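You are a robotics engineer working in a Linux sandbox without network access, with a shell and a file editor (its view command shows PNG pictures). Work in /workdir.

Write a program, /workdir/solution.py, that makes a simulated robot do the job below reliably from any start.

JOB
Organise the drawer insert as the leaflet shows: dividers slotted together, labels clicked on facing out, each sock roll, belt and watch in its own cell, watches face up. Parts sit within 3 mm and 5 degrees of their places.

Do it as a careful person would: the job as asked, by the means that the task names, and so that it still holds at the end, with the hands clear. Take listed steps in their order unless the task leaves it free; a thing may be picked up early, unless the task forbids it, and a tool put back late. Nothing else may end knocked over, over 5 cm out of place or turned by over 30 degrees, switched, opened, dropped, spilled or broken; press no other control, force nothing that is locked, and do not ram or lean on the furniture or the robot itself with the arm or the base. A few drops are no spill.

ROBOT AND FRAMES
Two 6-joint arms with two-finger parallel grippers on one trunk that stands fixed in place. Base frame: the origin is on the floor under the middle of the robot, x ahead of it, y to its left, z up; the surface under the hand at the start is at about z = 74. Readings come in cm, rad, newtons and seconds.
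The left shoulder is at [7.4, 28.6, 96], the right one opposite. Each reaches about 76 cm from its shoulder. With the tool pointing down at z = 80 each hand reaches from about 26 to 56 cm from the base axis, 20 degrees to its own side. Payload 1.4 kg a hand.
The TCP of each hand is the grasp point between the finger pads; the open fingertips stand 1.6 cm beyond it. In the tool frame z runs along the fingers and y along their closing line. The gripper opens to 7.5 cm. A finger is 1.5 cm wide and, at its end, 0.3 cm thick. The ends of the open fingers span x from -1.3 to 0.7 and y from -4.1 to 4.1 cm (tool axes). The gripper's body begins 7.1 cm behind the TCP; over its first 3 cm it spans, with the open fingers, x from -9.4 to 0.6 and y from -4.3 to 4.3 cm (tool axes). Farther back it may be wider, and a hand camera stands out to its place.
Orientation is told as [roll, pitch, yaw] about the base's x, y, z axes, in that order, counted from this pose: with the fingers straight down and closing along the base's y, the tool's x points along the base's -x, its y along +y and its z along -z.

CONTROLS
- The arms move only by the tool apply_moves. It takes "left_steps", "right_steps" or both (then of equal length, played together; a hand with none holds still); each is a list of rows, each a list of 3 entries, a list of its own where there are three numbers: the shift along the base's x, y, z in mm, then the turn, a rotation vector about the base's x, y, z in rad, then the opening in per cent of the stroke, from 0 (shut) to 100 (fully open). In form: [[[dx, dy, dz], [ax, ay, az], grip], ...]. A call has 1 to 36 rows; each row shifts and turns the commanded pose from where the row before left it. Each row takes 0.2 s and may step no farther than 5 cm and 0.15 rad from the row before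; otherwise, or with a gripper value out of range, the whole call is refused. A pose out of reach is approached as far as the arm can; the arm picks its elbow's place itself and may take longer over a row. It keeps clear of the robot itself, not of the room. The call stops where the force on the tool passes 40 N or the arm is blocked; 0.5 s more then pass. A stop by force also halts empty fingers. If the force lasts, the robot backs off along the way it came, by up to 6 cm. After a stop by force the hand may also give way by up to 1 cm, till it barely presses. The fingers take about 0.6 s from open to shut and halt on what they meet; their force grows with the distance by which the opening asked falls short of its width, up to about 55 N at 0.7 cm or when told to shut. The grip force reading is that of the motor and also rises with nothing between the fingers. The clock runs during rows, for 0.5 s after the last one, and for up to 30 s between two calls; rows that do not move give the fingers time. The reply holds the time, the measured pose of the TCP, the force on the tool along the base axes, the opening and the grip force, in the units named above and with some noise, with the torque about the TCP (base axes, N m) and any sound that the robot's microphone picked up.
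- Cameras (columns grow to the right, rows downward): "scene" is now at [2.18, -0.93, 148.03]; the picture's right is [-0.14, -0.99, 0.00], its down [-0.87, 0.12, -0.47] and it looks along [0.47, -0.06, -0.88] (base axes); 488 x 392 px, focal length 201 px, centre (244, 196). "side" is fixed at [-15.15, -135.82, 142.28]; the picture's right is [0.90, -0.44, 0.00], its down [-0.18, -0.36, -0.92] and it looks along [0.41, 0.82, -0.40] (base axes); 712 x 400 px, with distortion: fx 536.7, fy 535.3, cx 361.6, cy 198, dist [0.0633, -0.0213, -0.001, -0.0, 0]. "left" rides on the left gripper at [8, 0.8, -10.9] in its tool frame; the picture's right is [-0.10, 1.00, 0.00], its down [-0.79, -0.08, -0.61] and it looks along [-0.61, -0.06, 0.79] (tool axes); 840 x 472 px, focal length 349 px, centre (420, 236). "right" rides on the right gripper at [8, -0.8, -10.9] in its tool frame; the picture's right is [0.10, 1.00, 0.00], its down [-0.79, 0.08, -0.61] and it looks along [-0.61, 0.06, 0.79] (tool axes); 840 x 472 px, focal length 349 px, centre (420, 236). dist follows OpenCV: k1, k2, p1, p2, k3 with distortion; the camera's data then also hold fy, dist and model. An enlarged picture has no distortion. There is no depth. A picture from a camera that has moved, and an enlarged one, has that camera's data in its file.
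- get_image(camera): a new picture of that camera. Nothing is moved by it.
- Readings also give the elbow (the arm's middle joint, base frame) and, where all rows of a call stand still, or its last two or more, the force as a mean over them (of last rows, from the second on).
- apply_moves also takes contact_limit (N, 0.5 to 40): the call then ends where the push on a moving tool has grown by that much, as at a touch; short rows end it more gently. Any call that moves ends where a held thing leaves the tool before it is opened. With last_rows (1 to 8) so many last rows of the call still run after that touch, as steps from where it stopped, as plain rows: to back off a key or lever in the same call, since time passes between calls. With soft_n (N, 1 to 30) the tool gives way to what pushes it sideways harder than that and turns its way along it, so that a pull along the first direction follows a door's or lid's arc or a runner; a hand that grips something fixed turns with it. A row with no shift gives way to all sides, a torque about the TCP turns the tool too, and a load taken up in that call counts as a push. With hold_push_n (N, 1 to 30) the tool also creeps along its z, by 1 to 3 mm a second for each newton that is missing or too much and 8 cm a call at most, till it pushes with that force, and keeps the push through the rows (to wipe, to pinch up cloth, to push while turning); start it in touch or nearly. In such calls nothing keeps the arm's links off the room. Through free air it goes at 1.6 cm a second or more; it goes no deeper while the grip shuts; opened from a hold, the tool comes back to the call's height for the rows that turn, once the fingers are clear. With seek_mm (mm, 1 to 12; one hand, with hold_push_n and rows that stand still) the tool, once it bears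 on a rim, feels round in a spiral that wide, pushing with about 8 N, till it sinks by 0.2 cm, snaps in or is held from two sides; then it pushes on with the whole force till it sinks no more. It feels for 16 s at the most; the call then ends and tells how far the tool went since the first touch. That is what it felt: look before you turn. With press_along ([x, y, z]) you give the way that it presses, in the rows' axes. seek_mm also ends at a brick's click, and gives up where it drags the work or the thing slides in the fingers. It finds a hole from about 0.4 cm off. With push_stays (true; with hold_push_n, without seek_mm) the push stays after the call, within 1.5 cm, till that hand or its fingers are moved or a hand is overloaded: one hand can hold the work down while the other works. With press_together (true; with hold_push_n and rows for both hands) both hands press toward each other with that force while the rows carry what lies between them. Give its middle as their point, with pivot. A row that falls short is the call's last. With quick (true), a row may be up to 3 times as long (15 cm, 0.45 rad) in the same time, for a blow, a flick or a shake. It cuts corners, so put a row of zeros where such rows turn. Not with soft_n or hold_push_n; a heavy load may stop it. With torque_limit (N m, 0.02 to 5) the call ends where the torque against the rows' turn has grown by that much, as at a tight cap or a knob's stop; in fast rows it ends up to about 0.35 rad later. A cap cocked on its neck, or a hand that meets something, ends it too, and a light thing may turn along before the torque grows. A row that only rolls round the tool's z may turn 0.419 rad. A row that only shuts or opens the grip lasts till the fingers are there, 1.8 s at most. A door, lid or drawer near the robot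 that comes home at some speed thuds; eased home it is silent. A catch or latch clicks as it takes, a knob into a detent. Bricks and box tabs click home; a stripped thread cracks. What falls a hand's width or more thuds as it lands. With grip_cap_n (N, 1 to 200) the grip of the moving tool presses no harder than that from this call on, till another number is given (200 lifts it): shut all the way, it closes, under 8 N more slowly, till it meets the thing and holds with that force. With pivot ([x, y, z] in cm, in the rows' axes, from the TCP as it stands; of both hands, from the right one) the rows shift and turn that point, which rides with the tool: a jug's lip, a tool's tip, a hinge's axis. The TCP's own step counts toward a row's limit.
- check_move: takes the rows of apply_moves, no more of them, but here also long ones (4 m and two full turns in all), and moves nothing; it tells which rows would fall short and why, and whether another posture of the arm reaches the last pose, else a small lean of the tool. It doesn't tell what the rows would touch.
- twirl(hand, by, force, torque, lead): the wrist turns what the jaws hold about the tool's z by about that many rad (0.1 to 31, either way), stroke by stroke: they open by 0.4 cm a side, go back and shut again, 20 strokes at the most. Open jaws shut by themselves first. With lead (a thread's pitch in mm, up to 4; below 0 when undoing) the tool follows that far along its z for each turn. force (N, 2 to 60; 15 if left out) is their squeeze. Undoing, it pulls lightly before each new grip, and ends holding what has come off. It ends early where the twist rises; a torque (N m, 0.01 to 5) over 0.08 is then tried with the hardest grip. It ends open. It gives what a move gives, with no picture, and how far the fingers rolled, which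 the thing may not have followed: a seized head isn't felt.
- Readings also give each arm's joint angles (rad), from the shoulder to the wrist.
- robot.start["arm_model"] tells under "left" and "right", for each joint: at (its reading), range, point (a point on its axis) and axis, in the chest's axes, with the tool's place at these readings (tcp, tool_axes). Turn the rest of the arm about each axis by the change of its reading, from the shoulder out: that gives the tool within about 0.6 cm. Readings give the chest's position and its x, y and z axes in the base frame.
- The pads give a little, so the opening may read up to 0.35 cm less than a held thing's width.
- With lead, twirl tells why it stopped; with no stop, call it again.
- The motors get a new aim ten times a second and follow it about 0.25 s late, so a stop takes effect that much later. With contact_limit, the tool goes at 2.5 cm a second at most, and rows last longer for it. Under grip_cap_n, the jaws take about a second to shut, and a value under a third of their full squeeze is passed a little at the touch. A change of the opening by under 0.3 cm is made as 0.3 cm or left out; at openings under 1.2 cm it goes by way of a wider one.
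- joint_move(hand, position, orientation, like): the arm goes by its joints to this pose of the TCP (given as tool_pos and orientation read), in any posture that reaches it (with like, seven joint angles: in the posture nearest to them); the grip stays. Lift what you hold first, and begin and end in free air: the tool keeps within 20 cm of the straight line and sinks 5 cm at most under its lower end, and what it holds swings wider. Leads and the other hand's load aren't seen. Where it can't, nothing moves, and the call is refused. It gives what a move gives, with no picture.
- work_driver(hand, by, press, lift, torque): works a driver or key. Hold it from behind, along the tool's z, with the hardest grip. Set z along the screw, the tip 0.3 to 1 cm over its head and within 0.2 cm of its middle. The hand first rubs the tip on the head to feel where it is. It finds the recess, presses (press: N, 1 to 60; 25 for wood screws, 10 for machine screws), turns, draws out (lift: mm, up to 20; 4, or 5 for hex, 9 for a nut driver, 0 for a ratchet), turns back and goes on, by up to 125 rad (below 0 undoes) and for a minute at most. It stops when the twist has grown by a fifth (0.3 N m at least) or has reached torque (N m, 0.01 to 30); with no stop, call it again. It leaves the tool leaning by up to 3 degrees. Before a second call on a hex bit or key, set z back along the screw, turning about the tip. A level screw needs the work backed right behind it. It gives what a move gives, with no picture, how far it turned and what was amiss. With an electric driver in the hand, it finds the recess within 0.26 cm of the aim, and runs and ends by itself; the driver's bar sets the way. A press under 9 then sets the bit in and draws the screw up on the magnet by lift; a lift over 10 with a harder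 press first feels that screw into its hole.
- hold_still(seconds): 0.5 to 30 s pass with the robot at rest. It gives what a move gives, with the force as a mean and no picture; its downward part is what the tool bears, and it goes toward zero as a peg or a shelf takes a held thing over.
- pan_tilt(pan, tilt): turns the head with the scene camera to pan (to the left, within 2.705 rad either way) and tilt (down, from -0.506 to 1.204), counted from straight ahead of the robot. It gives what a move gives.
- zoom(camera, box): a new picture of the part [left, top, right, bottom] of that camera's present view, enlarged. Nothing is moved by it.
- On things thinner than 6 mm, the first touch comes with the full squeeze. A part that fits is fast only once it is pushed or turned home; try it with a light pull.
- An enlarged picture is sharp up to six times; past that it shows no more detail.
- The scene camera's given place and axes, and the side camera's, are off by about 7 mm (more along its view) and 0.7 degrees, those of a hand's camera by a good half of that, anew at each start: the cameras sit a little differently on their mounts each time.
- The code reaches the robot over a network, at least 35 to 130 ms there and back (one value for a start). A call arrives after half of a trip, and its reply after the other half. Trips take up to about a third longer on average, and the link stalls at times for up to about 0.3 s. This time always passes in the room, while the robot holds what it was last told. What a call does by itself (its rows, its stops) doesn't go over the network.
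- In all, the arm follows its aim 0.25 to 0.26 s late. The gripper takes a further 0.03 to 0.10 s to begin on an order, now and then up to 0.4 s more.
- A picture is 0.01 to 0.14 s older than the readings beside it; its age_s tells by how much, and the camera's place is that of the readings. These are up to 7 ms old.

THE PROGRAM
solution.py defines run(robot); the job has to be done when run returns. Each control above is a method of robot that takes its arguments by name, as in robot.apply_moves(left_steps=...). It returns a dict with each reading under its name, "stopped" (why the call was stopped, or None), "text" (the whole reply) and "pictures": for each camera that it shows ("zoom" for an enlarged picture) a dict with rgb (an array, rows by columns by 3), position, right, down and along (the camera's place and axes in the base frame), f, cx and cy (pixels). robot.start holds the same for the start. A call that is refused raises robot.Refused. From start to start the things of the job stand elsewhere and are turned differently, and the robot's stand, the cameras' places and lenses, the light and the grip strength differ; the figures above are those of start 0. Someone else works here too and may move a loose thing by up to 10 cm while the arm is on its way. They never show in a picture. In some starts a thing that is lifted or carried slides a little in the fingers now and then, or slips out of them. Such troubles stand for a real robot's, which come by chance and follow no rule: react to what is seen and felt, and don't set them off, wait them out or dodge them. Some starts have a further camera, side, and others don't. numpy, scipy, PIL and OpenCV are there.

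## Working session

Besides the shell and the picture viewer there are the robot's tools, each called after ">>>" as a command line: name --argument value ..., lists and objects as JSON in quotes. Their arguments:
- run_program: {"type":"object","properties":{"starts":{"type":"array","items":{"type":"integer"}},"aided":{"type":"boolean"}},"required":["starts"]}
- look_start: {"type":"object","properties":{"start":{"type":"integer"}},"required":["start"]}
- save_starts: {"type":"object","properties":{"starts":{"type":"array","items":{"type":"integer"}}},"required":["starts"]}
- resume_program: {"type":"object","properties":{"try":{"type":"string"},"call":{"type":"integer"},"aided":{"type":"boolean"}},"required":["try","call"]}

Start 0 reads:
time: 0.0
left_tool_pos: [27.14, 4.09, 97.82]
left_orientation: [-0.002, -0.014, -0.005]
left_wrist_force: [-0.6, 0.3, -1.3]
left_torque: [0.02, -0.03, 0.0]
left_width: 7.5
left_grasp_force: 0.1
left_joint angles: [0.798, 0.346, 0.0, 1.422, 1.363, 1.58, 0.792]
left_elbow: [13.7, 22.19, 120.79]
right_tool_pos: [31.22, -30.76, 97.72]
right_orientation: [0.009, -0.021, 0.012]
right_wrist_force: [-0.1, 0.2, -0.2]
right_torque: [0.01, -0.02, 0.02]
right_width: 7.5
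right_grasp_force: 0.0
right_joint angles: [-0.03, 0.072, 0.0, 1.758, 1.29, 1.56, -0.042]
right_elbow: [9.89, -30.08, 122.29]
chest position: [-0.01, -0.01, 96.02]
chest axes: [[1.0, 0.0, 0.0], [0.0, 1.0, 0.0], [0.0, 0.0, 1.0]]
head pan, tilt: [-0.136, 1.079]
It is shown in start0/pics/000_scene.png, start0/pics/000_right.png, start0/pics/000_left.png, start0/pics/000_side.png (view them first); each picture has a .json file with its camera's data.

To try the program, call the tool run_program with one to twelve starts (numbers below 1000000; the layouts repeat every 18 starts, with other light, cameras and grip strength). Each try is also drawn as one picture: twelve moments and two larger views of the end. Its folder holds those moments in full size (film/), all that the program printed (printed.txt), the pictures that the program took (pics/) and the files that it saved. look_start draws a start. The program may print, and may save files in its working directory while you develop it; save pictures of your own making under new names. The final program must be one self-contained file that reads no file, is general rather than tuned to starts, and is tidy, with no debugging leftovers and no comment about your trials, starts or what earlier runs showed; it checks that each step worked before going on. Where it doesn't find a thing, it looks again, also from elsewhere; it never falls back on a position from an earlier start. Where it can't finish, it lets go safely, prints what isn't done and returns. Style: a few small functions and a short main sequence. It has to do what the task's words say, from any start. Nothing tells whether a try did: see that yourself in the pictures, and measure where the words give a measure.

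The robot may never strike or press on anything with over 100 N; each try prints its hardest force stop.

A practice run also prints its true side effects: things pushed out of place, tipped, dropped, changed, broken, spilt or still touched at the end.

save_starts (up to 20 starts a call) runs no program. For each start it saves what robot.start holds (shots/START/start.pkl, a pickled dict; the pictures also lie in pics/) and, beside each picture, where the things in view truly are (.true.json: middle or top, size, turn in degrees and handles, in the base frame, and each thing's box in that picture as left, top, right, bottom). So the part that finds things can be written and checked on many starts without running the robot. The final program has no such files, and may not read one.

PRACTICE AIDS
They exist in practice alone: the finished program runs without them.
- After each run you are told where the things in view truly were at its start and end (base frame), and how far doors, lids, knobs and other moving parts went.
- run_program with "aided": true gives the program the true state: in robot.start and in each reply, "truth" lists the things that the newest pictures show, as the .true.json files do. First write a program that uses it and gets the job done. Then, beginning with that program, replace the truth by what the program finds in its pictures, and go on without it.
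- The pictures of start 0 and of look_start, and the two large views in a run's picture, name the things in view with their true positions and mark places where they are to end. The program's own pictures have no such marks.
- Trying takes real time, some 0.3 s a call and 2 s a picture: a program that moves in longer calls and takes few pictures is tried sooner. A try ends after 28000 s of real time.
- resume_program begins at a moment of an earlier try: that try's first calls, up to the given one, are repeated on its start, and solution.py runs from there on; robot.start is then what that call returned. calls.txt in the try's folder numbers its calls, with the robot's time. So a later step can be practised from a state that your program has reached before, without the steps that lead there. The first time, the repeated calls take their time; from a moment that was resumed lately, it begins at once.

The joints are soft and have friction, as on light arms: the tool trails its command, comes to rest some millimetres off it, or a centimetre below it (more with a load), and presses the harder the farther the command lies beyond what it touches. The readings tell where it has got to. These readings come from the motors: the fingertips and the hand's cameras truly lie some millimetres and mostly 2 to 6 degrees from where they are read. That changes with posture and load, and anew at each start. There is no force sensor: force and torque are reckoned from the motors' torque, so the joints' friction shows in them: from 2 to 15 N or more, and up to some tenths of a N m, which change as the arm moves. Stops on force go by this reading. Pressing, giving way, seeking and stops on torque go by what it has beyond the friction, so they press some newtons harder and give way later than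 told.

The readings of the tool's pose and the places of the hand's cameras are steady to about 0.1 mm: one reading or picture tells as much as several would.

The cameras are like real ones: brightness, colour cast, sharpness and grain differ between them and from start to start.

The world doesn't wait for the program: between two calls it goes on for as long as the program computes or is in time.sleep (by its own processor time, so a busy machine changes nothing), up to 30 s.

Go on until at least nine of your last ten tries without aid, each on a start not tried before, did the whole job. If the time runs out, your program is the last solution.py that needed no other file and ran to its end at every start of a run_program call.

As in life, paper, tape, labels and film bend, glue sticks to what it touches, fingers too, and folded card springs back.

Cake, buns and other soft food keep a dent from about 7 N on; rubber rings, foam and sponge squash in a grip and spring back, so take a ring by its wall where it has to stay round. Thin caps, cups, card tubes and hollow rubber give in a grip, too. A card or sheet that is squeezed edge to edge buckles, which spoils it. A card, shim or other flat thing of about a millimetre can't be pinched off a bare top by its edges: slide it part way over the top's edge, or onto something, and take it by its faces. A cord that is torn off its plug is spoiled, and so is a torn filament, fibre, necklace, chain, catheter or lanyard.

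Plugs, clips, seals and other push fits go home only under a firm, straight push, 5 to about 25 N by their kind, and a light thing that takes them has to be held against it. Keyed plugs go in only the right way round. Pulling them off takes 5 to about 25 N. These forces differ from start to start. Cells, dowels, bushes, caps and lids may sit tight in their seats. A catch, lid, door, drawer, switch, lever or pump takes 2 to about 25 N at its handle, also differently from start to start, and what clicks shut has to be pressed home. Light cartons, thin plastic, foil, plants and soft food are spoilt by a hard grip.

```bash
cd /workdir; ls -laR . | head -50; cat start0/pics/*.json; nproc; free -g; python3 -c "import cv2, scipy, numpy, sys; print(cv2.__version__, scipy.__version__, numpy.__version__, sys.version)"
```

```text
.:
total 16
drwxr-xr-x  4 agent agent 4096 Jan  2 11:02 .
drwxr-xr-x 22 root  root  4096 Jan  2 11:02 ..
drwxr-xr-x  2 agent agent 4096 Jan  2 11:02 pics
drwxr-xr-x  3 agent agent 4096 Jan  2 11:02 start0

./pics:
total 8
drwxr-xr-x 2 agent agent 4096 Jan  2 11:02 .
drwxr-xr-x 4 agent agent 4096 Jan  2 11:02 ..

./start0:
total 12
drwxr-xr-x 3 agent agent 4096 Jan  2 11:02 .
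drwxr-xr-x 4 agent agent 4096 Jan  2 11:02 ..
drwxr-xr-x 2 agent agent 4096 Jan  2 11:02 pics

./start0/pics:
total 1940
drwxr-xr-x 2 agent agent   4096 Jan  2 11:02 .
drwxr-xr-x 3 agent agent   4096 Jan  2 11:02 ..
-rw-r--r-- 1 agent agent    195 Jan  1  1970 000_left.json
-rw-r--r-- 1 agent agent 597965 Jan  1  1970 000_left.png
-rw-r--r-- 1 agent agent    197 Jan  1  1970 000_right.json
-rw-r--r-- 1 agent agent 599076 Jan  1  1970 000_right.png
-rw-r--r-- 1 agent agent    194 Jan  1  1970 000_scene.json
-rw-r--r-- 1 agent agent 332361 Jan  1  1970 000_scene.png
-rw-r--r-- 1 agent agent    274 Jan  1  1970 000_side.json
-rw-r--r-- 1 agent agent 422161 Jan  1  1970 000_side.png
{"position": [19.01, 4.91, 108.79], "right": [0.1036, 0.9946, 0.001], "down": [0.7777, -0.0816, 0.6234], "along": [0.6201, -0.0638, -0.7819], "f": 348.9, "cx": 420.0, "cy": 236.0, "age_s": 0.083}{"position": [22.94, -31.71, 108.53], "right": [-0.1084, 0.9941, 0.0078], "down": [0.7721, 0.0792, 0.6305], "along": [0.6262, 0.0744, -0.7762], "f": 348.9, "cx": 420.0, "cy": 236.0, "age_s": 0.091}{"position": [2.18, -0.93, 148.03], "right": [-0.136, -0.9907, 0.0], "down": [-0.873, 0.1199, -0.4727], "along": [0.4683, -0.0643, -0.8812], "f": 200.8, "cx": 244.0, "cy": 196.0, "age_s": 0.072}{"position": [-15.15, -135.82, 142.28], "right": [0.8967, -0.4427, 0.0], "down": [-0.1769, -0.3583, -0.9167], "along": [0.4058, 0.822, -0.3996], "f": 536.7, "cx": 361.6, "cy": 198.0, "fy": 535.3, "dist": [0.0633, -0.0213, -0.001, -0.0, 0], "model": "radial", "age_s": 0.067}2
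               total        used        free      shared  buff/cache   available
Mem:               3           0           3           0           0           3
Swap:              0           0           0
4.12.0 1.16.1 2.3.5 3.13.15 (main, Aug  5 2026, 12:25:43) [GCC 15.3.0]
```

View /workdir/start0/pics/000_scene.png

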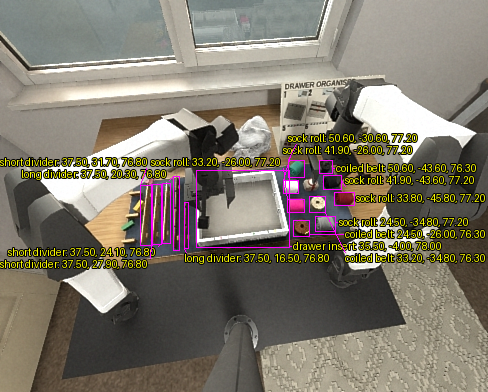

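View /workdir/start0/pics/000_right.png

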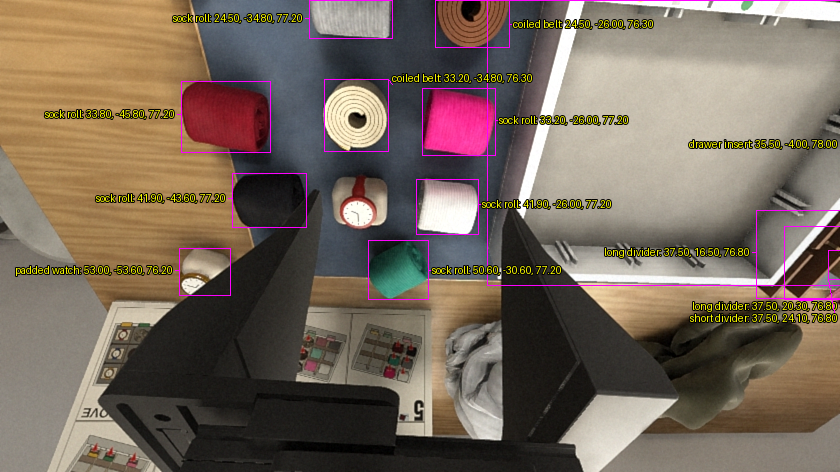

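View /workdir/start0/pics/000_left.png

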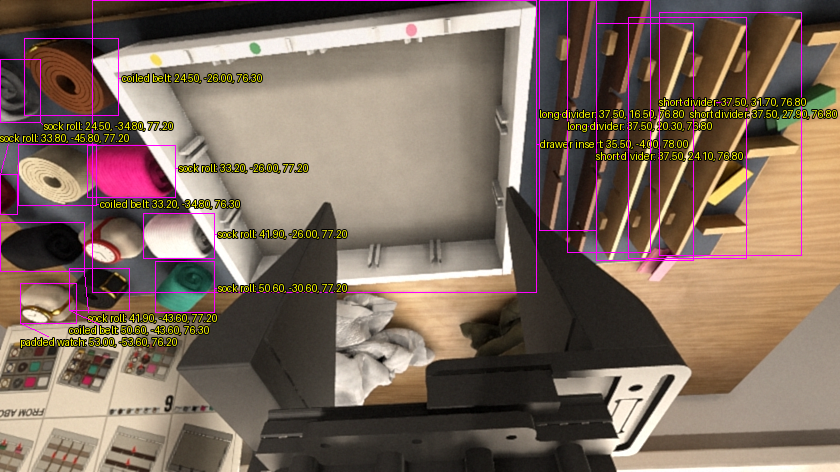

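View /workdir/start0/pics/000_side.png

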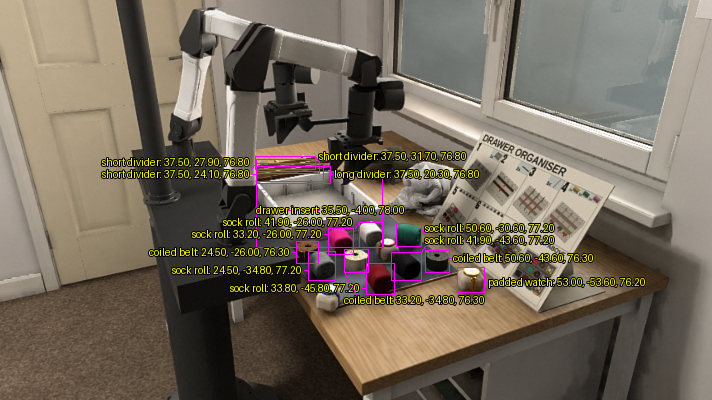

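>>> save_starts --starts '[0,1,2,3,4,5,6,7,8,9,10,11,12,13,14,15,16,17]'

```text
shots/0: start.pkl, pics/000_scene.true.json, pics/000_right.true.json, pics/000_left.true.json, pics/000_side.true.json
shots/1: start.pkl, pics/000_scene.true.json, pics/000_right.true.json, pics/000_left.true.json, pics/000_side.true.json
shots/2: start.pkl, pics/000_scene.true.json, pics/000_right.true.json, pics/000_left.true.json, pics/000_side.true.json
shots/3: start.pkl, pics/000_scene.true.json, pics/000_right.true.json, pics/000_left.true.json, pics/000_side.true.json
shots/4: start.pkl, pics/000_scene.true.json, pics/000_right.true.json, pics/000_left.true.json, pics/000_side.true.json
shots/5: start.pkl, pics/000_scene.true.json, pics/000_right.true.json, pics/000_left.true.json, pics/000_side.true.json
shots/6: start.pkl, pics/000_scene.true.json, pics/000_right.true.json, pics/000_left.true.json, pics/000_side.true.json
shots/7: start.pkl, pics/000_scene.true.json, pics/000_right.true.json, pics/000_left.true.json, pics/000_side.true.json
shots/8: start.pkl, pics/000_scene.true.json, pics/000_right.true.json, pics/000_left.true.json, pics/000_side.true.json
shots/9: start.pkl, pics/000_scene.true.json, pics/000_right.true.json, pics/000_left.true.json, pics/000_side.true.json
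shots/10: start.pkl, pics/000_scene.true.json, pics/000_right.true.json, pics/000_left.true.json, pics/000_side.true.json
shots/11: start.pkl, pics/000_scene.true.json, pics/000_right.true.json, pics/000_left.true.json, pics/000_side.true.json
shots/12: start.pkl, pics/000_scene.true.json, pics/000_right.true.json, pics/000_left.true.json, pics/000_side.true.json
shots/13: start.pkl, pics/000_scene.true.json, pics/000_right.true.json, pics/000_left.true.json, pics/000_side.true.json
shots/14: start.pkl, pics/000_scene.true.json, pics/000_right.true.json, pics/000_left.true.json, pics/000_side.true.json
shots/15: start.pkl, pics/000_scene.true.json, pics/000_right.true.json, pics/000_left.true.json, pics/000_side.true.json
shots/16: start.pkl, pics/000_scene.true.json, pics/000_right.true.json, pics/000_left.true.json, pics/000_side.true.json
shots/17: start.pkl, pics/000_scene.true.json, pics/000_right.true.json, pics/000_left.true.json, pics/000_side.true.json
```

```bash
cd /workdir; cat shots/0/pics/000_scene.true.json; echo; python3 -c "
import pickle
d=pickle.load(open('shots/0/start.pkl','rb'))
for k,v in d.items():
    if k=='pictures':
        for c,p in v.items(): print(c,{a:(b if a!='rgb' else b.shape) for a,b in p.items()})
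    else: print(k,v)
"
```

```text
{"time_s": 0.0, "things": [{"name": "drawer insert", "centre": [35.5, -4.0, 78.0], "size": [32.0, 26.0, 6.4], "yaw": -90.0, "tilt": 0, "foot_top_z": [74.8, 81.2], "box": [196, 170, 289, 247]}, {"name": "long divider", "centre": [37.5, 16.5, 76.8], "size": [29.9, 0.4, 4.0], "yaw": 0.0, "tilt": 0, "foot_top_z": [74.8, 78.8], "box": [184, 202, 188, 248]}, {"name": "long divider", "centre": [37.5, 20.3, 76.8], "size": [29.9, 0.4, 4.0], "yaw": 0.0, "tilt": 0, "foot_top_z": [74.8, 78.8], "box": [173, 176, 179, 250]}, {"name": "short divider", "centre": [37.5, 24.1, 76.8], "size": [23.9, 0.4, 4.0], "yaw": 0.0, "tilt": 0, "foot_top_z": [74.8, 78.8], "box": [162, 183, 170, 243]}, {"name": "short divider", "centre": [37.5, 27.9, 76.8], "size": [23.9, 0.4, 4.0], "yaw": 0.0, "tilt": 0, "foot_top_z": [74.8, 78.8], "box": [151, 184, 161, 244]}, {"name": "short divider", "centre": [37.5, 31.7, 76.8], "size": [23.9, 0.4, 4.0], "yaw": 0.0, "tilt": 0, "foot_top_z": [74.8, 78.8], "box": [140, 185, 152, 245]}, {"name": "sock roll", "centre": [41.9, -26.0, 77.2], "size": [5.6, 4.9, 4.7], "yaw": -96.0, "tilt": 0, "foot_top_z": [74.8, 79.5], "box": [283, 180, 298, 193]}, {"name": "sock roll", "centre": [24.5, -34.8, 77.2], "size": [5.6, 4.9, 4.7], "yaw": -90.0, "tilt": 0, "foot_top_z": [74.8, 79.5], "box": [315, 216, 335, 231]}, {"name": "sock roll", "centre": [41.9, -43.6, 77.2], "size": [5.6, 4.9, 4.8], "yaw": -84.0, "tilt": 0, "foot_top_z": [74.8, 79.6], "box": [323, 175, 341, 189]}, {"name": "sock roll", "centre": [33.2, -26.0, 77.2], "size": [5.6, 4.9, 4.8], "yaw": -96.0, "tilt": 0, "foot_top_z": [74.8, 79.6], "box": [287, 199, 304, 212]}, {"name": "sock roll", "centre": [50.6, -30.6, 77.2], "size": [5.6, 4.9, 4.7], "yaw": 127.0, "tilt": 0, "foot_top_z":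 [74.8, 79.5], "box": [288, 160, 304, 177]}, {"name": "sock roll", "centre": [33.8, -45.8, 77.2], "size": [5.6, 4.9, 4.7], "yaw": -98.0, "tilt": 0, "foot_top_z": [74.8, 79.5], "box": [334, 192, 354, 205]}, {"name": "coiled belt", "centre": [50.6, -43.6, 76.3], "size": [5.7, 5.7, 3.0], "yaw": -90.0, "tilt": 0, "foot_top_z": [74.8, 77.8], "box": [319, 160, 332, 173]}, {"name": "coiled belt", "centre": [24.5, -26.0, 76.3], "size": [5.7, 5.7, 3.0], "yaw": 20.0, "tilt": 0, "foot_top_z": [74.8, 77.8], "box": [293, 220, 309, 236]}, {"name": "coiled belt", "centre": [33.2, -34.8, 76.3], "size": [5.7, 5.7, 3.0], "yaw": 130.0, "tilt": 0, "foot_top_z": [74.8, 77.8], "box": [309, 196, 325, 212]}, {"name": "padded watch", "centre": [53.0, -53.6, 76.2], "size": [5.2, 4.4, 4.4], "yaw": 159.0, "tilt": 0, "foot_top_z": [74.0, 78.4]}]}
stopped None
text time: 0.0
left_tool_pos: [27.14, 4.09, 97.82]
left_orientation: [-0.002, -0.014, -0.005]
left_wrist_force: [-0.6, 0.3, -1.3]
left_torque: [0.02, -0.03, 0.0]
left_width: 7.5
left_grasp_force: 0.1
left_joint angles: [0.798, 0.346, 0.0, 1.422, 1.363, 1.58, 0.792]
left_elbow: [13.7, 22.19, 120.79]
right_tool_pos: [31.22, -30.76, 97.72]
right_orientation: [0.009, -0.021, 0.012]
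right_wrist_force: [-0.1, 0.2, -0.2]
right_torque: [0.01, -0.02, 0.02]
right_width: 7.5
right_grasp_force: 0.0
right_joint angles: [-0.03, 0.072, 0.0, 1.758, 1.29, 1.56, -0.042]
right_elbow: [9.89, -30.08, 122.29]
chest position: [-0.01, -0.01, 96.02]
chest axes: [[1.0, 0.0, 0.0], [0.0, 1.0, 0.0], [0.0, 0.0, 1.0]]
head pan, tilt: [-0.136, 1.079]
time 0.0
left_tool_pos [27.14, 4.09, 97.82]
left_orientation [-0.002, -0.014, -0.005]
left_wrist_force [-0.6, 0.3, -1.3]
left_torque [0.02, -0.03, 0.0]
left_width 7.5
left_grasp_force 0.1
left_joint angles [0.798, 0.346, 0.0, 1.422, 1.363, 1.58, 0.792]
left_elbow [13.7, 22.19, 120.79]
right_tool_pos [31.22, -30.76, 97.72]
right_orientation [0.009, -0.021, 0.012]
right_wrist_force [-0.1, 0.2, -0.2]
right_torque [0.01, -0.02, 0.02]
right_width 7.5
right_grasp_force 0.0
right_joint angles [-0.03, 0.072, 0.0, 1.758, 1.29, 1.56, -0.042]
right_elbow [9.89, -30.08, 122.29]
chest position [-0.01, -0.01, 96.02]
chest axes [[1.0, 0.0, 0.0], [0.0, 1.0, 0.0], [0.0, 0.0, 1.0]]
head pan, tilt [-0.136, 1.079]
scene {'position': array([  2.18,  -0.93, 148.03]), 'right': array([-0.136 , -0.9907,  0.    ]), 'down': array([-0.873 ,  0.1199, -0.4727]), 'along': array([ 0.4683, -0.0643, -0.8812]), 'f': 200.8, 'cx': 244.0, 'cy': 196.0, 'age_s': 0.072, 'rgb': (392, 488, 3)}
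right {'position': array([ 22.94, -31.71, 108.53]), 'right': array([-0.1084,  0.9941,  0.0078]), 'down': array([0.7721, 0.0792, 0.6305]), 'along': array([ 0.6262,  0.0744, -0.7762]), 'f': 348.9, 'cx': 420.0, 'cy': 236.0, 'age_s': 0.091, 'rgb': (472, 840, 3)}
left {'position': array([ 19.01,   4.91, 108.79]), 'right': array([0.1036, 0.9946, 0.001 ]), 'down': array([ 0.7777, -0.0816,  0.6234]), 'along': array([ 0.6201, -0.0638, -0.7819]), 'f': 348.9, 'cx': 420.0, 'cy': 236.0, 'age_s': 0.083, 'rgb': (472, 840, 3)}
side {'position': array([ -15.15, -135.82,  142.28]), 'right': array([ 0.8967, -0.4427,  0.    ]), 'down': array([-0.1769, -0.3583, -0.9167]), 'along': array([ 0.4058,  0.822 , -0.3996]), 'f': 536.7, 'cx': 361.6, 'cy': 198.0, 'fy': 535.3, 'dist': array([ 0.0633, -0.0213, -0.001 , -0.    ,  0.    ]), 'model': 'radial', 'age_s': 0.067, 'rgb': (400, 712, 3)}
arm_model {'left': {'at': [0.79709, 0.3461, 0.0, 1.42279, 1.36275, 1.5797, 0.7922], 'range': [[-2.58309, 3.01942], [-1.53589, 2.05949], [0.0, 0.0], [0.03491, 3.05433], [-1.53589, 1.53589], [0.03491, 3.10669], [-2.05949, 2.05949]], 'point': [[6.0, 30.0, -4.09], [7.4, 28.57, 0.0], [7.4, 28.57, 0.0], [13.65, 22.16, 24.83], [31.26, 4.13, 25.9], [34.08, 1.26, 18.54], [31.37, 4.08, 14.97]], 'axis': [[0.0, 0.0, -1.0], [0.7153, 0.6988, 0.0], [0.0, 0.0, 0.0], [0.7153, 0.6988, 0.0], [0.7153, 0.6988, 0.0], [0.6987, -0.7153, 0.0101], [-0.0134, 0.001, 0.9999]], 'slides': [False, False, False, False, False, False, False], 'tcp': [27.14, 4.09, 1.81], 'tool_axes': [[-0.9999, 0.0049, -0.0134], [0.0049, 1.0, -0.001], [0.0134, -0.001, -0.9999]]}, 'right': {'at': [-0.0295, 0.07191, 0.0, 1.75824, 1.29032, 1.56067, -0.04136], 'range': [[-2.58309, 3.01942], [-1.53589, 2.05949], [0.0, 0.0], [0.03491, 3.05433], [-1.53589, 1.53589], [0.03491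, 3.10669], [-2.05949, 2.05949]], 'point': [[6.0, -30.0, -4.09], [8.0, -30.06, 0.0], [8.0, -30.06, 0.0], [9.89, -30.11, 26.33], [35.1, -30.85, 25.85], [39.21, -30.98, 18.54], [35.34, -30.83, 14.92]], 'axis': [[0.0, 0.0, 1.0], [0.0294, 0.9996, 0.0], [0.0, 0.0, 0.0], [0.0294, 0.9996, 0.0], [0.0294, 0.9996, 0.0], [-0.9993, 0.0294, -0.0212], [0.0215, 0.0094, -0.9997]], 'slides': [False, False, False, False, False, False, False], 'tcp': [31.22, -30.76, 1.73], 'tool_axes': [[-0.9997, -0.0119, -0.0216], [-0.0121, 0.9999, 0.0092], [0.0215, 0.0094, -0.9997]]}}
```

```bash
cd /workdir; mkdir -p dev; cat > dev/truth.py <<'E'
import json,glob,pickle,sys
for s in range(18):
    seen={}
    for f in glob.glob(f'shots/{s}/pics/*.true.json'):
        for t in json.load(open(f))['things']:
            seen[(t['name'],tuple(t['centre']))]=t
    d=pickle.load(open(f'shots/{s}/start.pkl','rb'))
    print('==',s,list(d['pictures']),d['left_tool_pos'],d['right_tool_pos'],d['head pan, tilt'],d['chest position'])
    for k in sorted(seen):
        t=seen[k]; print('  ',t['name'],t['centre'],t['size'],t['yaw'],t['tilt'],t['foot_top_z'],{a:b for a,b in t.items() if a not in('name','centre','size','yaw','tilt','foot_top_z','box')} or '')
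E
python3 dev/truth.py | head -150
```

```text
== 0 ['scene', 'right', 'left', 'side'] [27.14, 4.09, 97.82] [31.22, -30.76, 97.72] [-0.136, 1.079] [-0.01, -0.01, 96.02]
   coiled belt [24.5, -26.0, 76.3] [5.7, 5.7, 3.0] 20.0 0 [74.8, 77.8] 
   coiled belt [33.2, -34.8, 76.3] [5.7, 5.7, 3.0] 130.0 0 [74.8, 77.8] 
   coiled belt [50.6, -43.6, 76.3] [5.7, 5.7, 3.0] -90.0 0 [74.8, 77.8] 
   drawer insert [35.5, -4.0, 78.0] [32.0, 26.0, 6.4] -90.0 0 [74.8, 81.2] 
   long divider [37.5, 16.5, 76.8] [29.9, 0.4, 4.0] 0.0 0 [74.8, 78.8] 
   long divider [37.5, 20.3, 76.8] [29.9, 0.4, 4.0] 0.0 0 [74.8, 78.8] 
   padded watch [53.0, -53.6, 76.2] [5.2, 4.4, 4.4] 159.0 0 [74.0, 78.4] 
   short divider [37.5, 24.1, 76.8] [23.9, 0.4, 4.0] 0.0 0 [74.8, 78.8] 
   short divider [37.5, 27.9, 76.8] [23.9, 0.4, 4.0] 0.0 0 [74.8, 78.8] 
   short divider [37.5, 31.7, 76.8] [23.9, 0.4, 4.0] 0.0 0 [74.8, 78.8] 
   sock roll [24.5, -34.8, 77.2] [5.6, 4.9, 4.7] -90.0 0 [74.8, 79.5] 
   sock roll [33.2, -26.0, 77.2] [5.6, 4.9, 4.8] -96.0 0 [74.8, 79.6] 
   sock roll [33.8, -45.8, 77.2] [5.6, 4.9, 4.7] -98.0 0 [74.8, 79.5] 
   sock roll [41.9, -43.6, 77.2] [5.6, 4.9, 4.8] -84.0 0 [74.8, 79.6] 
   sock roll [41.9, -26.0, 77.2] [5.6, 4.9, 4.7] -96.0 0 [74.8, 79.5] 
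   sock roll [50.6, -30.6, 77.2] [5.6, 4.9, 4.7] 127.0 0 [74.8, 79.5] 
== 1 ['scene', 'right', 'left', 'side'] [29.32, 41.11, 97.43] [31.47, -23.76, 102.96] [-0.19, 1.127] [0.01, -0.0, 96.0]
   coiled belt [34.5, -25.9, 76.3] [5.7, 5.7, 3.0] 19.0 0 [74.8, 77.8] 
   coiled belt [43.1, -34.8, 76.3] [5.7, 5.7, 3.0] 129.0 0 [74.8, 77.8] 
   coiled belt [60.6, -48.8, 76.2] [5.7, 5.7, 3.0] 144.0 16 [73.7, 78.7] 
   drawer insert [45.9, -4.0, 78.0] [32.0, 26.0, 6.4] -91.0 0 [74.8, 81.2] 
   long divider [48.2, 16.4, 76.8] [29.9, 0.4, 4.0] -1.0 0 [74.8, 78.8] 
   long divider [48.2, 20.2, 76.8] [29.9, 0.4, 4.0] -1.0 0 [74.8, 78.8] 
   padded watch [62.1, -25.4, 77.0] [5.2, 4.4, 4.4] 55.0 0 [74.8, 79.2] 
   short divider [48.3, 24.0, 76.8] [23.9, 0.4, 4.0] -1.0 0 [74.8, 78.8] 
   short divider [48.4, 27.8, 76.8] [23.9, 0.4, 4.0] -1.0 0 [74.8, 78.8] 
   short divider [48.4, 31.6, 76.8] [23.9, 0.4, 4.0] -1.0 0 [74.8, 78.8] 
   sock roll [34.4, -34.7, 77.2] [5.6, 4.9, 4.7] -91.0 0 [74.8, 79.5] 
   sock roll [43.0, -43.6, 77.2] [5.6, 4.9, 4.7] -85.0 0 [74.8, 79.5] 
   sock roll [43.2, -26.0, 77.2] [5.6, 4.9, 4.8] -97.0 0 [74.8, 79.6] 
   sock roll [51.7, -43.7, 77.2] [5.6, 4.9, 4.8] -85.0 0 [74.8, 79.6] 
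   sock roll [51.9, -26.1, 77.2] [5.6, 4.9, 4.7] -97.0 0 [74.8, 79.5] 
   sock roll [60.5, -35.1, 77.2] [5.6, 4.9, 4.7] -91.0 0 [74.8, 79.5] 
== 2 ['scene', 'right', 'left', 'side'] [28.0, 43.28, 100.92] [32.83, -21.91, 97.73] [-0.094, 1.11] [0.0, 0.02, 96.0]
   coiled belt [29.5, -21.0, 76.3] [5.7, 5.7, 3.0] 20.0 0 [74.8, 77.8] 
   coiled belt [39.8, -31.1, 76.3] [5.7, 5.7, 3.0] 2.0 0 [74.8, 77.8] 
   coiled belt [55.6, -38.6, 76.3] [5.7, 5.7, 3.0] -90.0 0 [74.8, 77.8] 
   drawer insert [40.5, 1.0, 78.0] [32.0, 26.0, 6.4] -90.0 0 [74.8, 81.2] 
   long divider [42.5, 21.5, 76.8] [29.9, 0.4, 4.0] 0.0 0 [74.8, 78.8] 
   long divider [42.5, 25.3, 76.8] [29.9, 0.4, 4.0] 0.0 0 [74.8, 78.8] 
   padded watch [55.6, -21.0, 77.0] [5.2, 4.4, 4.4] -90.0 0 [74.8, 79.2] 
   short divider [42.5, 29.1, 76.8] [23.9, 0.4, 4.0] 0.0 0 [74.8, 78.8] 
   short divider [42.5, 32.9, 76.8] [23.9, 0.4, 4.0] 0.0 0 [74.8, 78.8] 
   short divider [42.5, 36.7, 76.8] [23.9, 0.4, 4.0] 0.0 0 [74.8, 78.8] 
   sock roll [26.2, -30.8, 77.2] [5.6, 4.9, 4.7] 58.0 0 [74.8, 79.5] 
   sock roll [38.2, -38.6, 77.2] [5.6, 4.9, 4.7] -84.0 0 [74.8, 79.5] 
   sock roll [38.2, -21.0, 77.2] [5.6, 4.9, 4.8] -96.0 0 [74.8, 79.6] 
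   sock roll [46.9, -38.6, 77.2] [5.6, 4.9, 4.8] -84.0 0 [74.8, 79.6] 
   sock roll [46.9, -21.0, 77.2] [5.6, 4.9, 4.7] -96.0 0 [74.8, 79.5] 
   sock roll [56.5, -28.2, 77.2] [5.6, 4.9, 4.7] 8.0 0 [74.8, 79.5] 
== 3 ['scene', 'right', 'left', 'side'] [31.11, 12.35, 97.86] [29.72, -15.14, 97.71] [0.133, 1.08] [0.0, -0.01, 96.0]
   coiled belt [29.5, -16.0, 76.3] [5.7, 5.7, 3.0] 20.0 0 [74.8, 77.8] 
   coiled belt [36.9, -24.4, 76.3] [5.7, 5.7, 3.0] -96.0 0 [74.8, 77.8] 
   coiled belt [57.2, -30.1, 76.3] [5.7, 5.7, 3.0] 128.0 0 [74.8, 77.8] 
   drawer insert [40.5, 6.0, 78.0] [32.0, 26.0, 6.4] -90.0 0 [74.8, 81.2] 
   long divider [42.5, 26.5, 76.8] [29.9, 0.4, 4.0] 0.0 0 [74.8, 78.8] 
   long divider [42.5, 30.3, 76.8] [29.9, 0.4, 4.0] 0.0 0 [74.8, 78.8] 
   padded watch [55.0, -43.7, 76.2] [5.2, 4.4, 4.4] -172.0 0 [74.0, 78.4] 
   short divider [42.5, 34.1, 76.8] [23.9, 0.4, 4.0] 0.0 0 [74.8, 78.8] 
   short divider [42.5, 37.9, 76.8] [23.9, 0.4, 4.0] 0.0 0 [74.8, 78.8] 
   short divider [42.5, 41.7, 76.8] [23.9, 0.4, 4.0] 0.0 0 [74.8, 78.8] 
   sock roll [29.5, -24.8, 77.2] [5.6, 4.9, 4.7] -90.0 0 [74.8, 79.5] 
   sock roll [35.3, -32.9, 77.2] [5.6, 4.9, 4.7] -136.0 0 [74.8, 79.5] 
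   sock roll [38.2, -16.0, 77.2] [5.6, 4.9, 4.8] -96.0 0 [74.8, 79.6] 
   sock roll [46.9, -33.6, 77.2] [5.6, 4.9, 4.8] -84.0 0 [74.8, 79.6] 
   sock roll [46.9, -16.0, 77.2] [5.6, 4.9, 4.7] -96.0 0 [74.8, 79.5] 
   sock roll [57.2, -15.0, 77.2] [5.6, 4.9, 4.7] 93.0 0 [74.8, 79.5] 
== 4 ['scene', 'right', 'left', 'side'] [31.78, 11.24, 97.76] [25.41, -47.04, 103.17] [0.129, 1.051] [-0.0, -0.01, 96.01]
   coiled belt [29.5, -16.0, 76.3] [5.7, 5.7, 3.0] 20.0 0 [74.8, 77.8] 
   coiled belt [38.2, -24.8, 76.3] [5.7, 5.7, 3.0] 130.0 0 [74.8, 77.8] 
   coiled belt [51.4, -43.6, 75.5] [5.7, 5.7, 3.0] -136.0 0 [74.0, 77.0] 
   drawer insert [40.5, 6.0, 78.0] [32.0, 26.0, 6.4] -90.0 0 [74.8, 81.2] 
   long divider [42.5, 26.5, 76.8] [29.9, 0.4, 4.0] 0.0 0 [74.8, 78.8] 
   long divider [42.5, 30.3, 76.8] [29.9, 0.4, 4.0] 0.0 0 [74.8, 78.8] 
   padded watch [56.0, -18.5, 77.0] [5.2, 4.4, 4.4] -48.0 0 [74.8, 79.2] 
   short divider [42.5, 34.1, 76.8] [23.9, 0.4, 4.0] 0.0 0 [74.8, 78.8] 
   short divider [42.5, 37.9, 76.8] [23.9, 0.4, 4.0] 0.0 0 [74.8, 78.8] 
   short divider [42.5, 41.7, 76.8] [23.9, 0.4, 4.0] 0.0 0 [74.8, 78.8] 
   sock roll [29.5, -24.8, 77.2] [5.6, 4.9, 4.7] -90.0 0 [74.8, 79.5] 
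   sock roll [38.0, -35.1, 77.2] [5.6, 4.9, 4.7] -96.0 0 [74.8, 79.5] 
   sock roll [39.9, -16.1, 77.2] [5.6, 4.9, 4.8] 2.0 0 [74.8, 79.6] 
   sock roll [46.9, -33.6, 77.2] [5.6, 4.9, 4.8] -84.0 0 [74.8, 79.6] 
   sock roll [46.9, -16.0, 77.2] [5.6, 4.9, 4.7] -96.0 0 [74.8, 79.5] 
   sock roll [55.1, -27.4, 77.2] [5.6, 4.9, 4.7] -70.0 0 [74.8, 79.5] 
== 5 ['scene', 'right', 'left', 'side'] [29.91, 15.26, 102.23] [27.77, -43.97, 97.41] [0.15, 1.058] [-0.01, 0.01, 95.99]
   coiled belt [33.0, -11.8, 76.3] [5.7, 5.7, 3.0] 78.0 0 [74.8, 77.8] 
   coiled belt [43.2, -19.8, 76.3] [5.7, 5.7, 3.0] 130.0 0 [74.8, 77.8] 
   coiled belt [59.4, -22.9, 76.3] [5.7, 5.7, 3.0] 72.0 0 [74.8, 77.8] 
   drawer insert [45.5, 11.0, 78.0] [32.0, 26.0, 6.4] -90.0 0 [74.8, 81.2] 
   long divider [47.5, 31.5, 76.8] [29.9, 0.4, 4.0] 0.0 0 [74.8, 78.8] 
   long divider [47.5, 35.3, 76.8] [29.9, 0.4, 4.0] 0.0 0 [74.8, 78.8] 
   padded watch [63.1, -9.2, 77.0] [5.2, 4.4, 4.4] 120.0 0 [74.8, 79.2] 
   short divider [47.5, 39.1, 76.8] [23.9, 0.4, 4.0] 0.0 0 [74.8, 78.8] 
   short divider [47.5, 42.9, 76.8] [23.9, 0.4, 4.0] 0.0 0 [74.8, 78.8] 
   short divider [47.5, 46.7, 76.8] [23.9, 0.4, 4.0] 0.0 0 [74.8, 78.8] 
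   sock roll [31.5, -20.2, 77.2] [5.6, 4.9, 4.7] -99.0 0 [74.8, 79.5] 
   sock roll [43.2, -28.6, 77.2] [5.6, 4.9, 4.7] -84.0 0 [74.8, 79.5] 
   sock roll [43.2, -11.0, 77.2] [5.6, 4.9, 4.8] -96.0 0 [74.8, 79.6] 
   sock roll [51.9, -28.6, 77.2] [5.6, 4.9, 4.8] -84.0 0 [74.8, 79.6] 
   sock roll [51.9, -11.0, 77.2] [5.6, 4.9, 4.7] -96.0 0 [74.8, 79.5] 
   sock roll [52.9, -37.8, 76.4] [5.6, 4.9, 4.7] 26.0 0 [74.0, 78.7] 
== 6 ['scene', 'right', 'left', 'side'] [31.66, 11.54, 97.81] [30.0, -14.54, 97.71] [0.007, 1.073] [0.01, -0.03, 96.01]
   coiled belt [28.9, -20.1, 76.3] [5.7, 5.7, 3.0] 20.0 0 [74.8, 77.8] 
   coiled belt [37.7, -28.9, 76.3] [5.7, 5.7, 3.0] 130.0 0 [74.8, 77.8] 
   coiled belt [51.8, -48.8, 75.5] [5.7, 5.7, 3.0] 57.0 0 [74.0, 77.0] 
   drawer insert [39.9, 1.9, 78.0] [32.0, 26.0, 6.4] -90.0 0 [74.8, 81.2] 
   long divider [41.8, 22.4, 76.8] [29.9, 0.4, 4.0] 0.0 0 [74.8, 78.8] 
   long divider [41.8, 26.2, 76.8] [29.9, 0.4, 4.0] 0.0 0 [74.8, 78.8] 
   padded watch [57.3, -21.2, 77.0] [5.2, 4.4, 4.4] -62.0 0 [74.8, 79.2] 
   short divider [41.7, 33.8, 76.8] [23.9, 0.4, 4.0] 0.0 0 [74.8, 78.8] 
   short divider [41.7, 37.6, 76.8] [23.9, 0.4, 4.0] 0.0 0 [74.8, 78.8] 
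   short divider [41.8, 30.0, 76.8] [23.9, 0.4, 4.0] 0.0 0 [74.8, 78.8] 
   sock roll [29.0, -28.9, 77.2] [5.6, 4.9, 4.7] -90.0 0 [74.8, 79.5] 
   sock roll [37.7, -37.7, 77.2] [5.6, 4.9, 4.7] -84.0 0 [74.8, 79.5] 
   sock roll [37.7, -20.1, 77.2] [5.6, 4.9, 4.8] -96.0 0 [74.8, 79.6] 
   sock roll [44.6, -37.2, 77.2] [5.6, 4.9, 4.8] 177.0 0 [74.8, 79.6] 
   sock roll [46.4, -20.1, 77.2] [5.6, 4.9, 4.7] -96.0 0 [74.8, 79.5] 
   sock roll [57.0, -29.2, 77.2] [5.6, 4.9, 4.7] 92.0 0 [74.8, 79.5] 
== 7 ['scene', 'right', 'left', 'side'] [26.57, 7.01, 101.19] [21.82, -50.26, 102.09] [-0.103, 1.005] [-0.02, -0.0, 96.0]
   coiled belt [32.0, -29.2, 76.3] [5.7, 5.7, 3.0] 178.0 0 [74.8, 77.8] 
   coiled belt [43.2, -34.8, 76.3] [5.7, 5.7, 3.0] 130.0 0 [74.8, 77.8] 
   coiled belt [62.1, -46.1, 76.3] [5.7, 5.7, 3.0] -130.0 0 [74.8, 77.8] 
   drawer insert [45.5, -4.0, 78.0] [32.0, 26.0, 6.4] -90.0 0 [74.8, 81.2] 
   long divider [47.5, 16.5, 76.8] [29.9, 0.4, 4.0] 0.0 0 [74.8, 78.8] 
   long divider [47.5, 20.3, 76.8] [29.9, 0.4, 4.0] 0.0 0 [74.8, 78.8] 
   padded watch [60.6, -26.0, 77.0] [5.2, 4.4, 4.4] -90.0 0 [74.8, 79.2] 
   short divider [47.5, 24.1, 76.8] [23.9, 0.4, 4.0] 0.0 0 [74.8, 78.8] 
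   short divider [47.5, 27.9, 76.8] [23.9, 0.4, 4.0] 0.0 0 [74.8, 78.8] 
   short divider [47.5, 31.7, 76.8] [23.9, 0.4, 4.0] 0.0 0 [74.8, 78.8] 
   sock roll [31.8, -39.0, 77.2] [5.6, 4.9, 4.7] -148.0 0 [74.8, 79.5] 
   sock roll [42.3, -45.5, 77.2] [5.6, 4.9, 4.7] 7.0 0 [74.8, 79.5] 
   sock roll [43.2, -26.0, 77.2] [5.6, 4.9, 4.8] -96.0 0 [74.8, 79.6] 
   sock roll [51.9, -43.6, 77.2] [5.6, 4.9, 4.8] -84.0 0 [74.8, 79.6] 
   sock roll [51.9, -26.0, 77.2] [5.6, 4.9, 4.7] -96.0 0 [74.8, 79.5] 
   sock roll [60.6, -34.8, 77.2] [5.6, 4.9, 4.7] -90.0 0 [74.8, 79.5] 
== 8 ['scene', 'right', 'left', 'side'] [30.83, 12.9, 97.79] [28.96, -16.69, 102.83] [0.084, 1.134] [-0.01, -0.02, 95.99]
   coiled belt [24.5, -16.0, 76.3] [5.7, 5.7, 3.0] 20.0 0 [74.8, 77.8] 
   coiled belt [33.2, -24.8, 76.3] [5.7, 5.7, 3.0] 130.0 0 [74.8, 77.8] 
   coiled belt [47.1, -43.5, 75.5] [5.7, 5.7, 3.0] 95.0 0 [74.0, 77.0] 
   drawer insert [35.5, 6.0, 78.0] [32.0, 26.0, 6.4] -90.0 0 [74.8, 81.2] 
   long divider [37.5, 26.5, 76.8] [29.9, 0.4, 4.0] 0.0 0 [74.8, 78.8] 
   long divider [37.5, 30.3, 76.8] [29.9, 0.4, 4.0] 0.0 0 [74.8, 78.8] 
   padded watch [50.9, -13.7, 77.0] [5.2, 4.4, 4.4] -173.0 0 [74.8, 79.2] 
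   short divider [37.5, 34.1, 76.8] [23.9, 0.4, 4.0] 0.0 0 [74.8, 78.8] 
   short divider [37.5, 37.9, 76.8] [23.9, 0.4, 4.0] 0.0 0 [74.8, 78.8] 
   short divider [37.5, 41.7, 76.8] [23.9, 0.4, 4.0] 0.0 0 [74.8, 78.8] 
   sock roll [24.6, -26.9, 77.2] [5.6, 4.9, 4.7] 15.0 0 [74.8, 79.5] 
   sock roll [28.9, -37.3, 77.2] [5.6, 4.9, 4.7] -101.0 0 [74.8, 79.5] 
   sock roll [33.2, -16.0, 77.2] [5.6, 4.9, 4.8] -96.0 0 [74.8, 79.6] 
```

```bash
cd /workdir; cat > dev/mont.py <<'E'
import pickle,cv2,numpy as np
for part in range(3):
    ims=[]
    for s in range(part*6,part*6+6):
        d=pickle.load(open(f'shots/{s}/start.pkl','rb'))
        im=d['pictures']['scene']['rgb'][:,:,::-1].copy()
        im=cv2.resize(im[50:290,70:420],None,fx=2,fy=2,interpolation=cv2.INTER_CUBIC)
        cv2.putText(im,str(s),(10,30),0,1,(0,0,255),2)
        ims.append(im)
    cv2.imwrite(f'dev/m{part}.png',np.vstack([np.hstack(ims[i:i+2]) for i in (0,2,4)]))
E
python3 dev/mont.py
```

```text
(no output)
```

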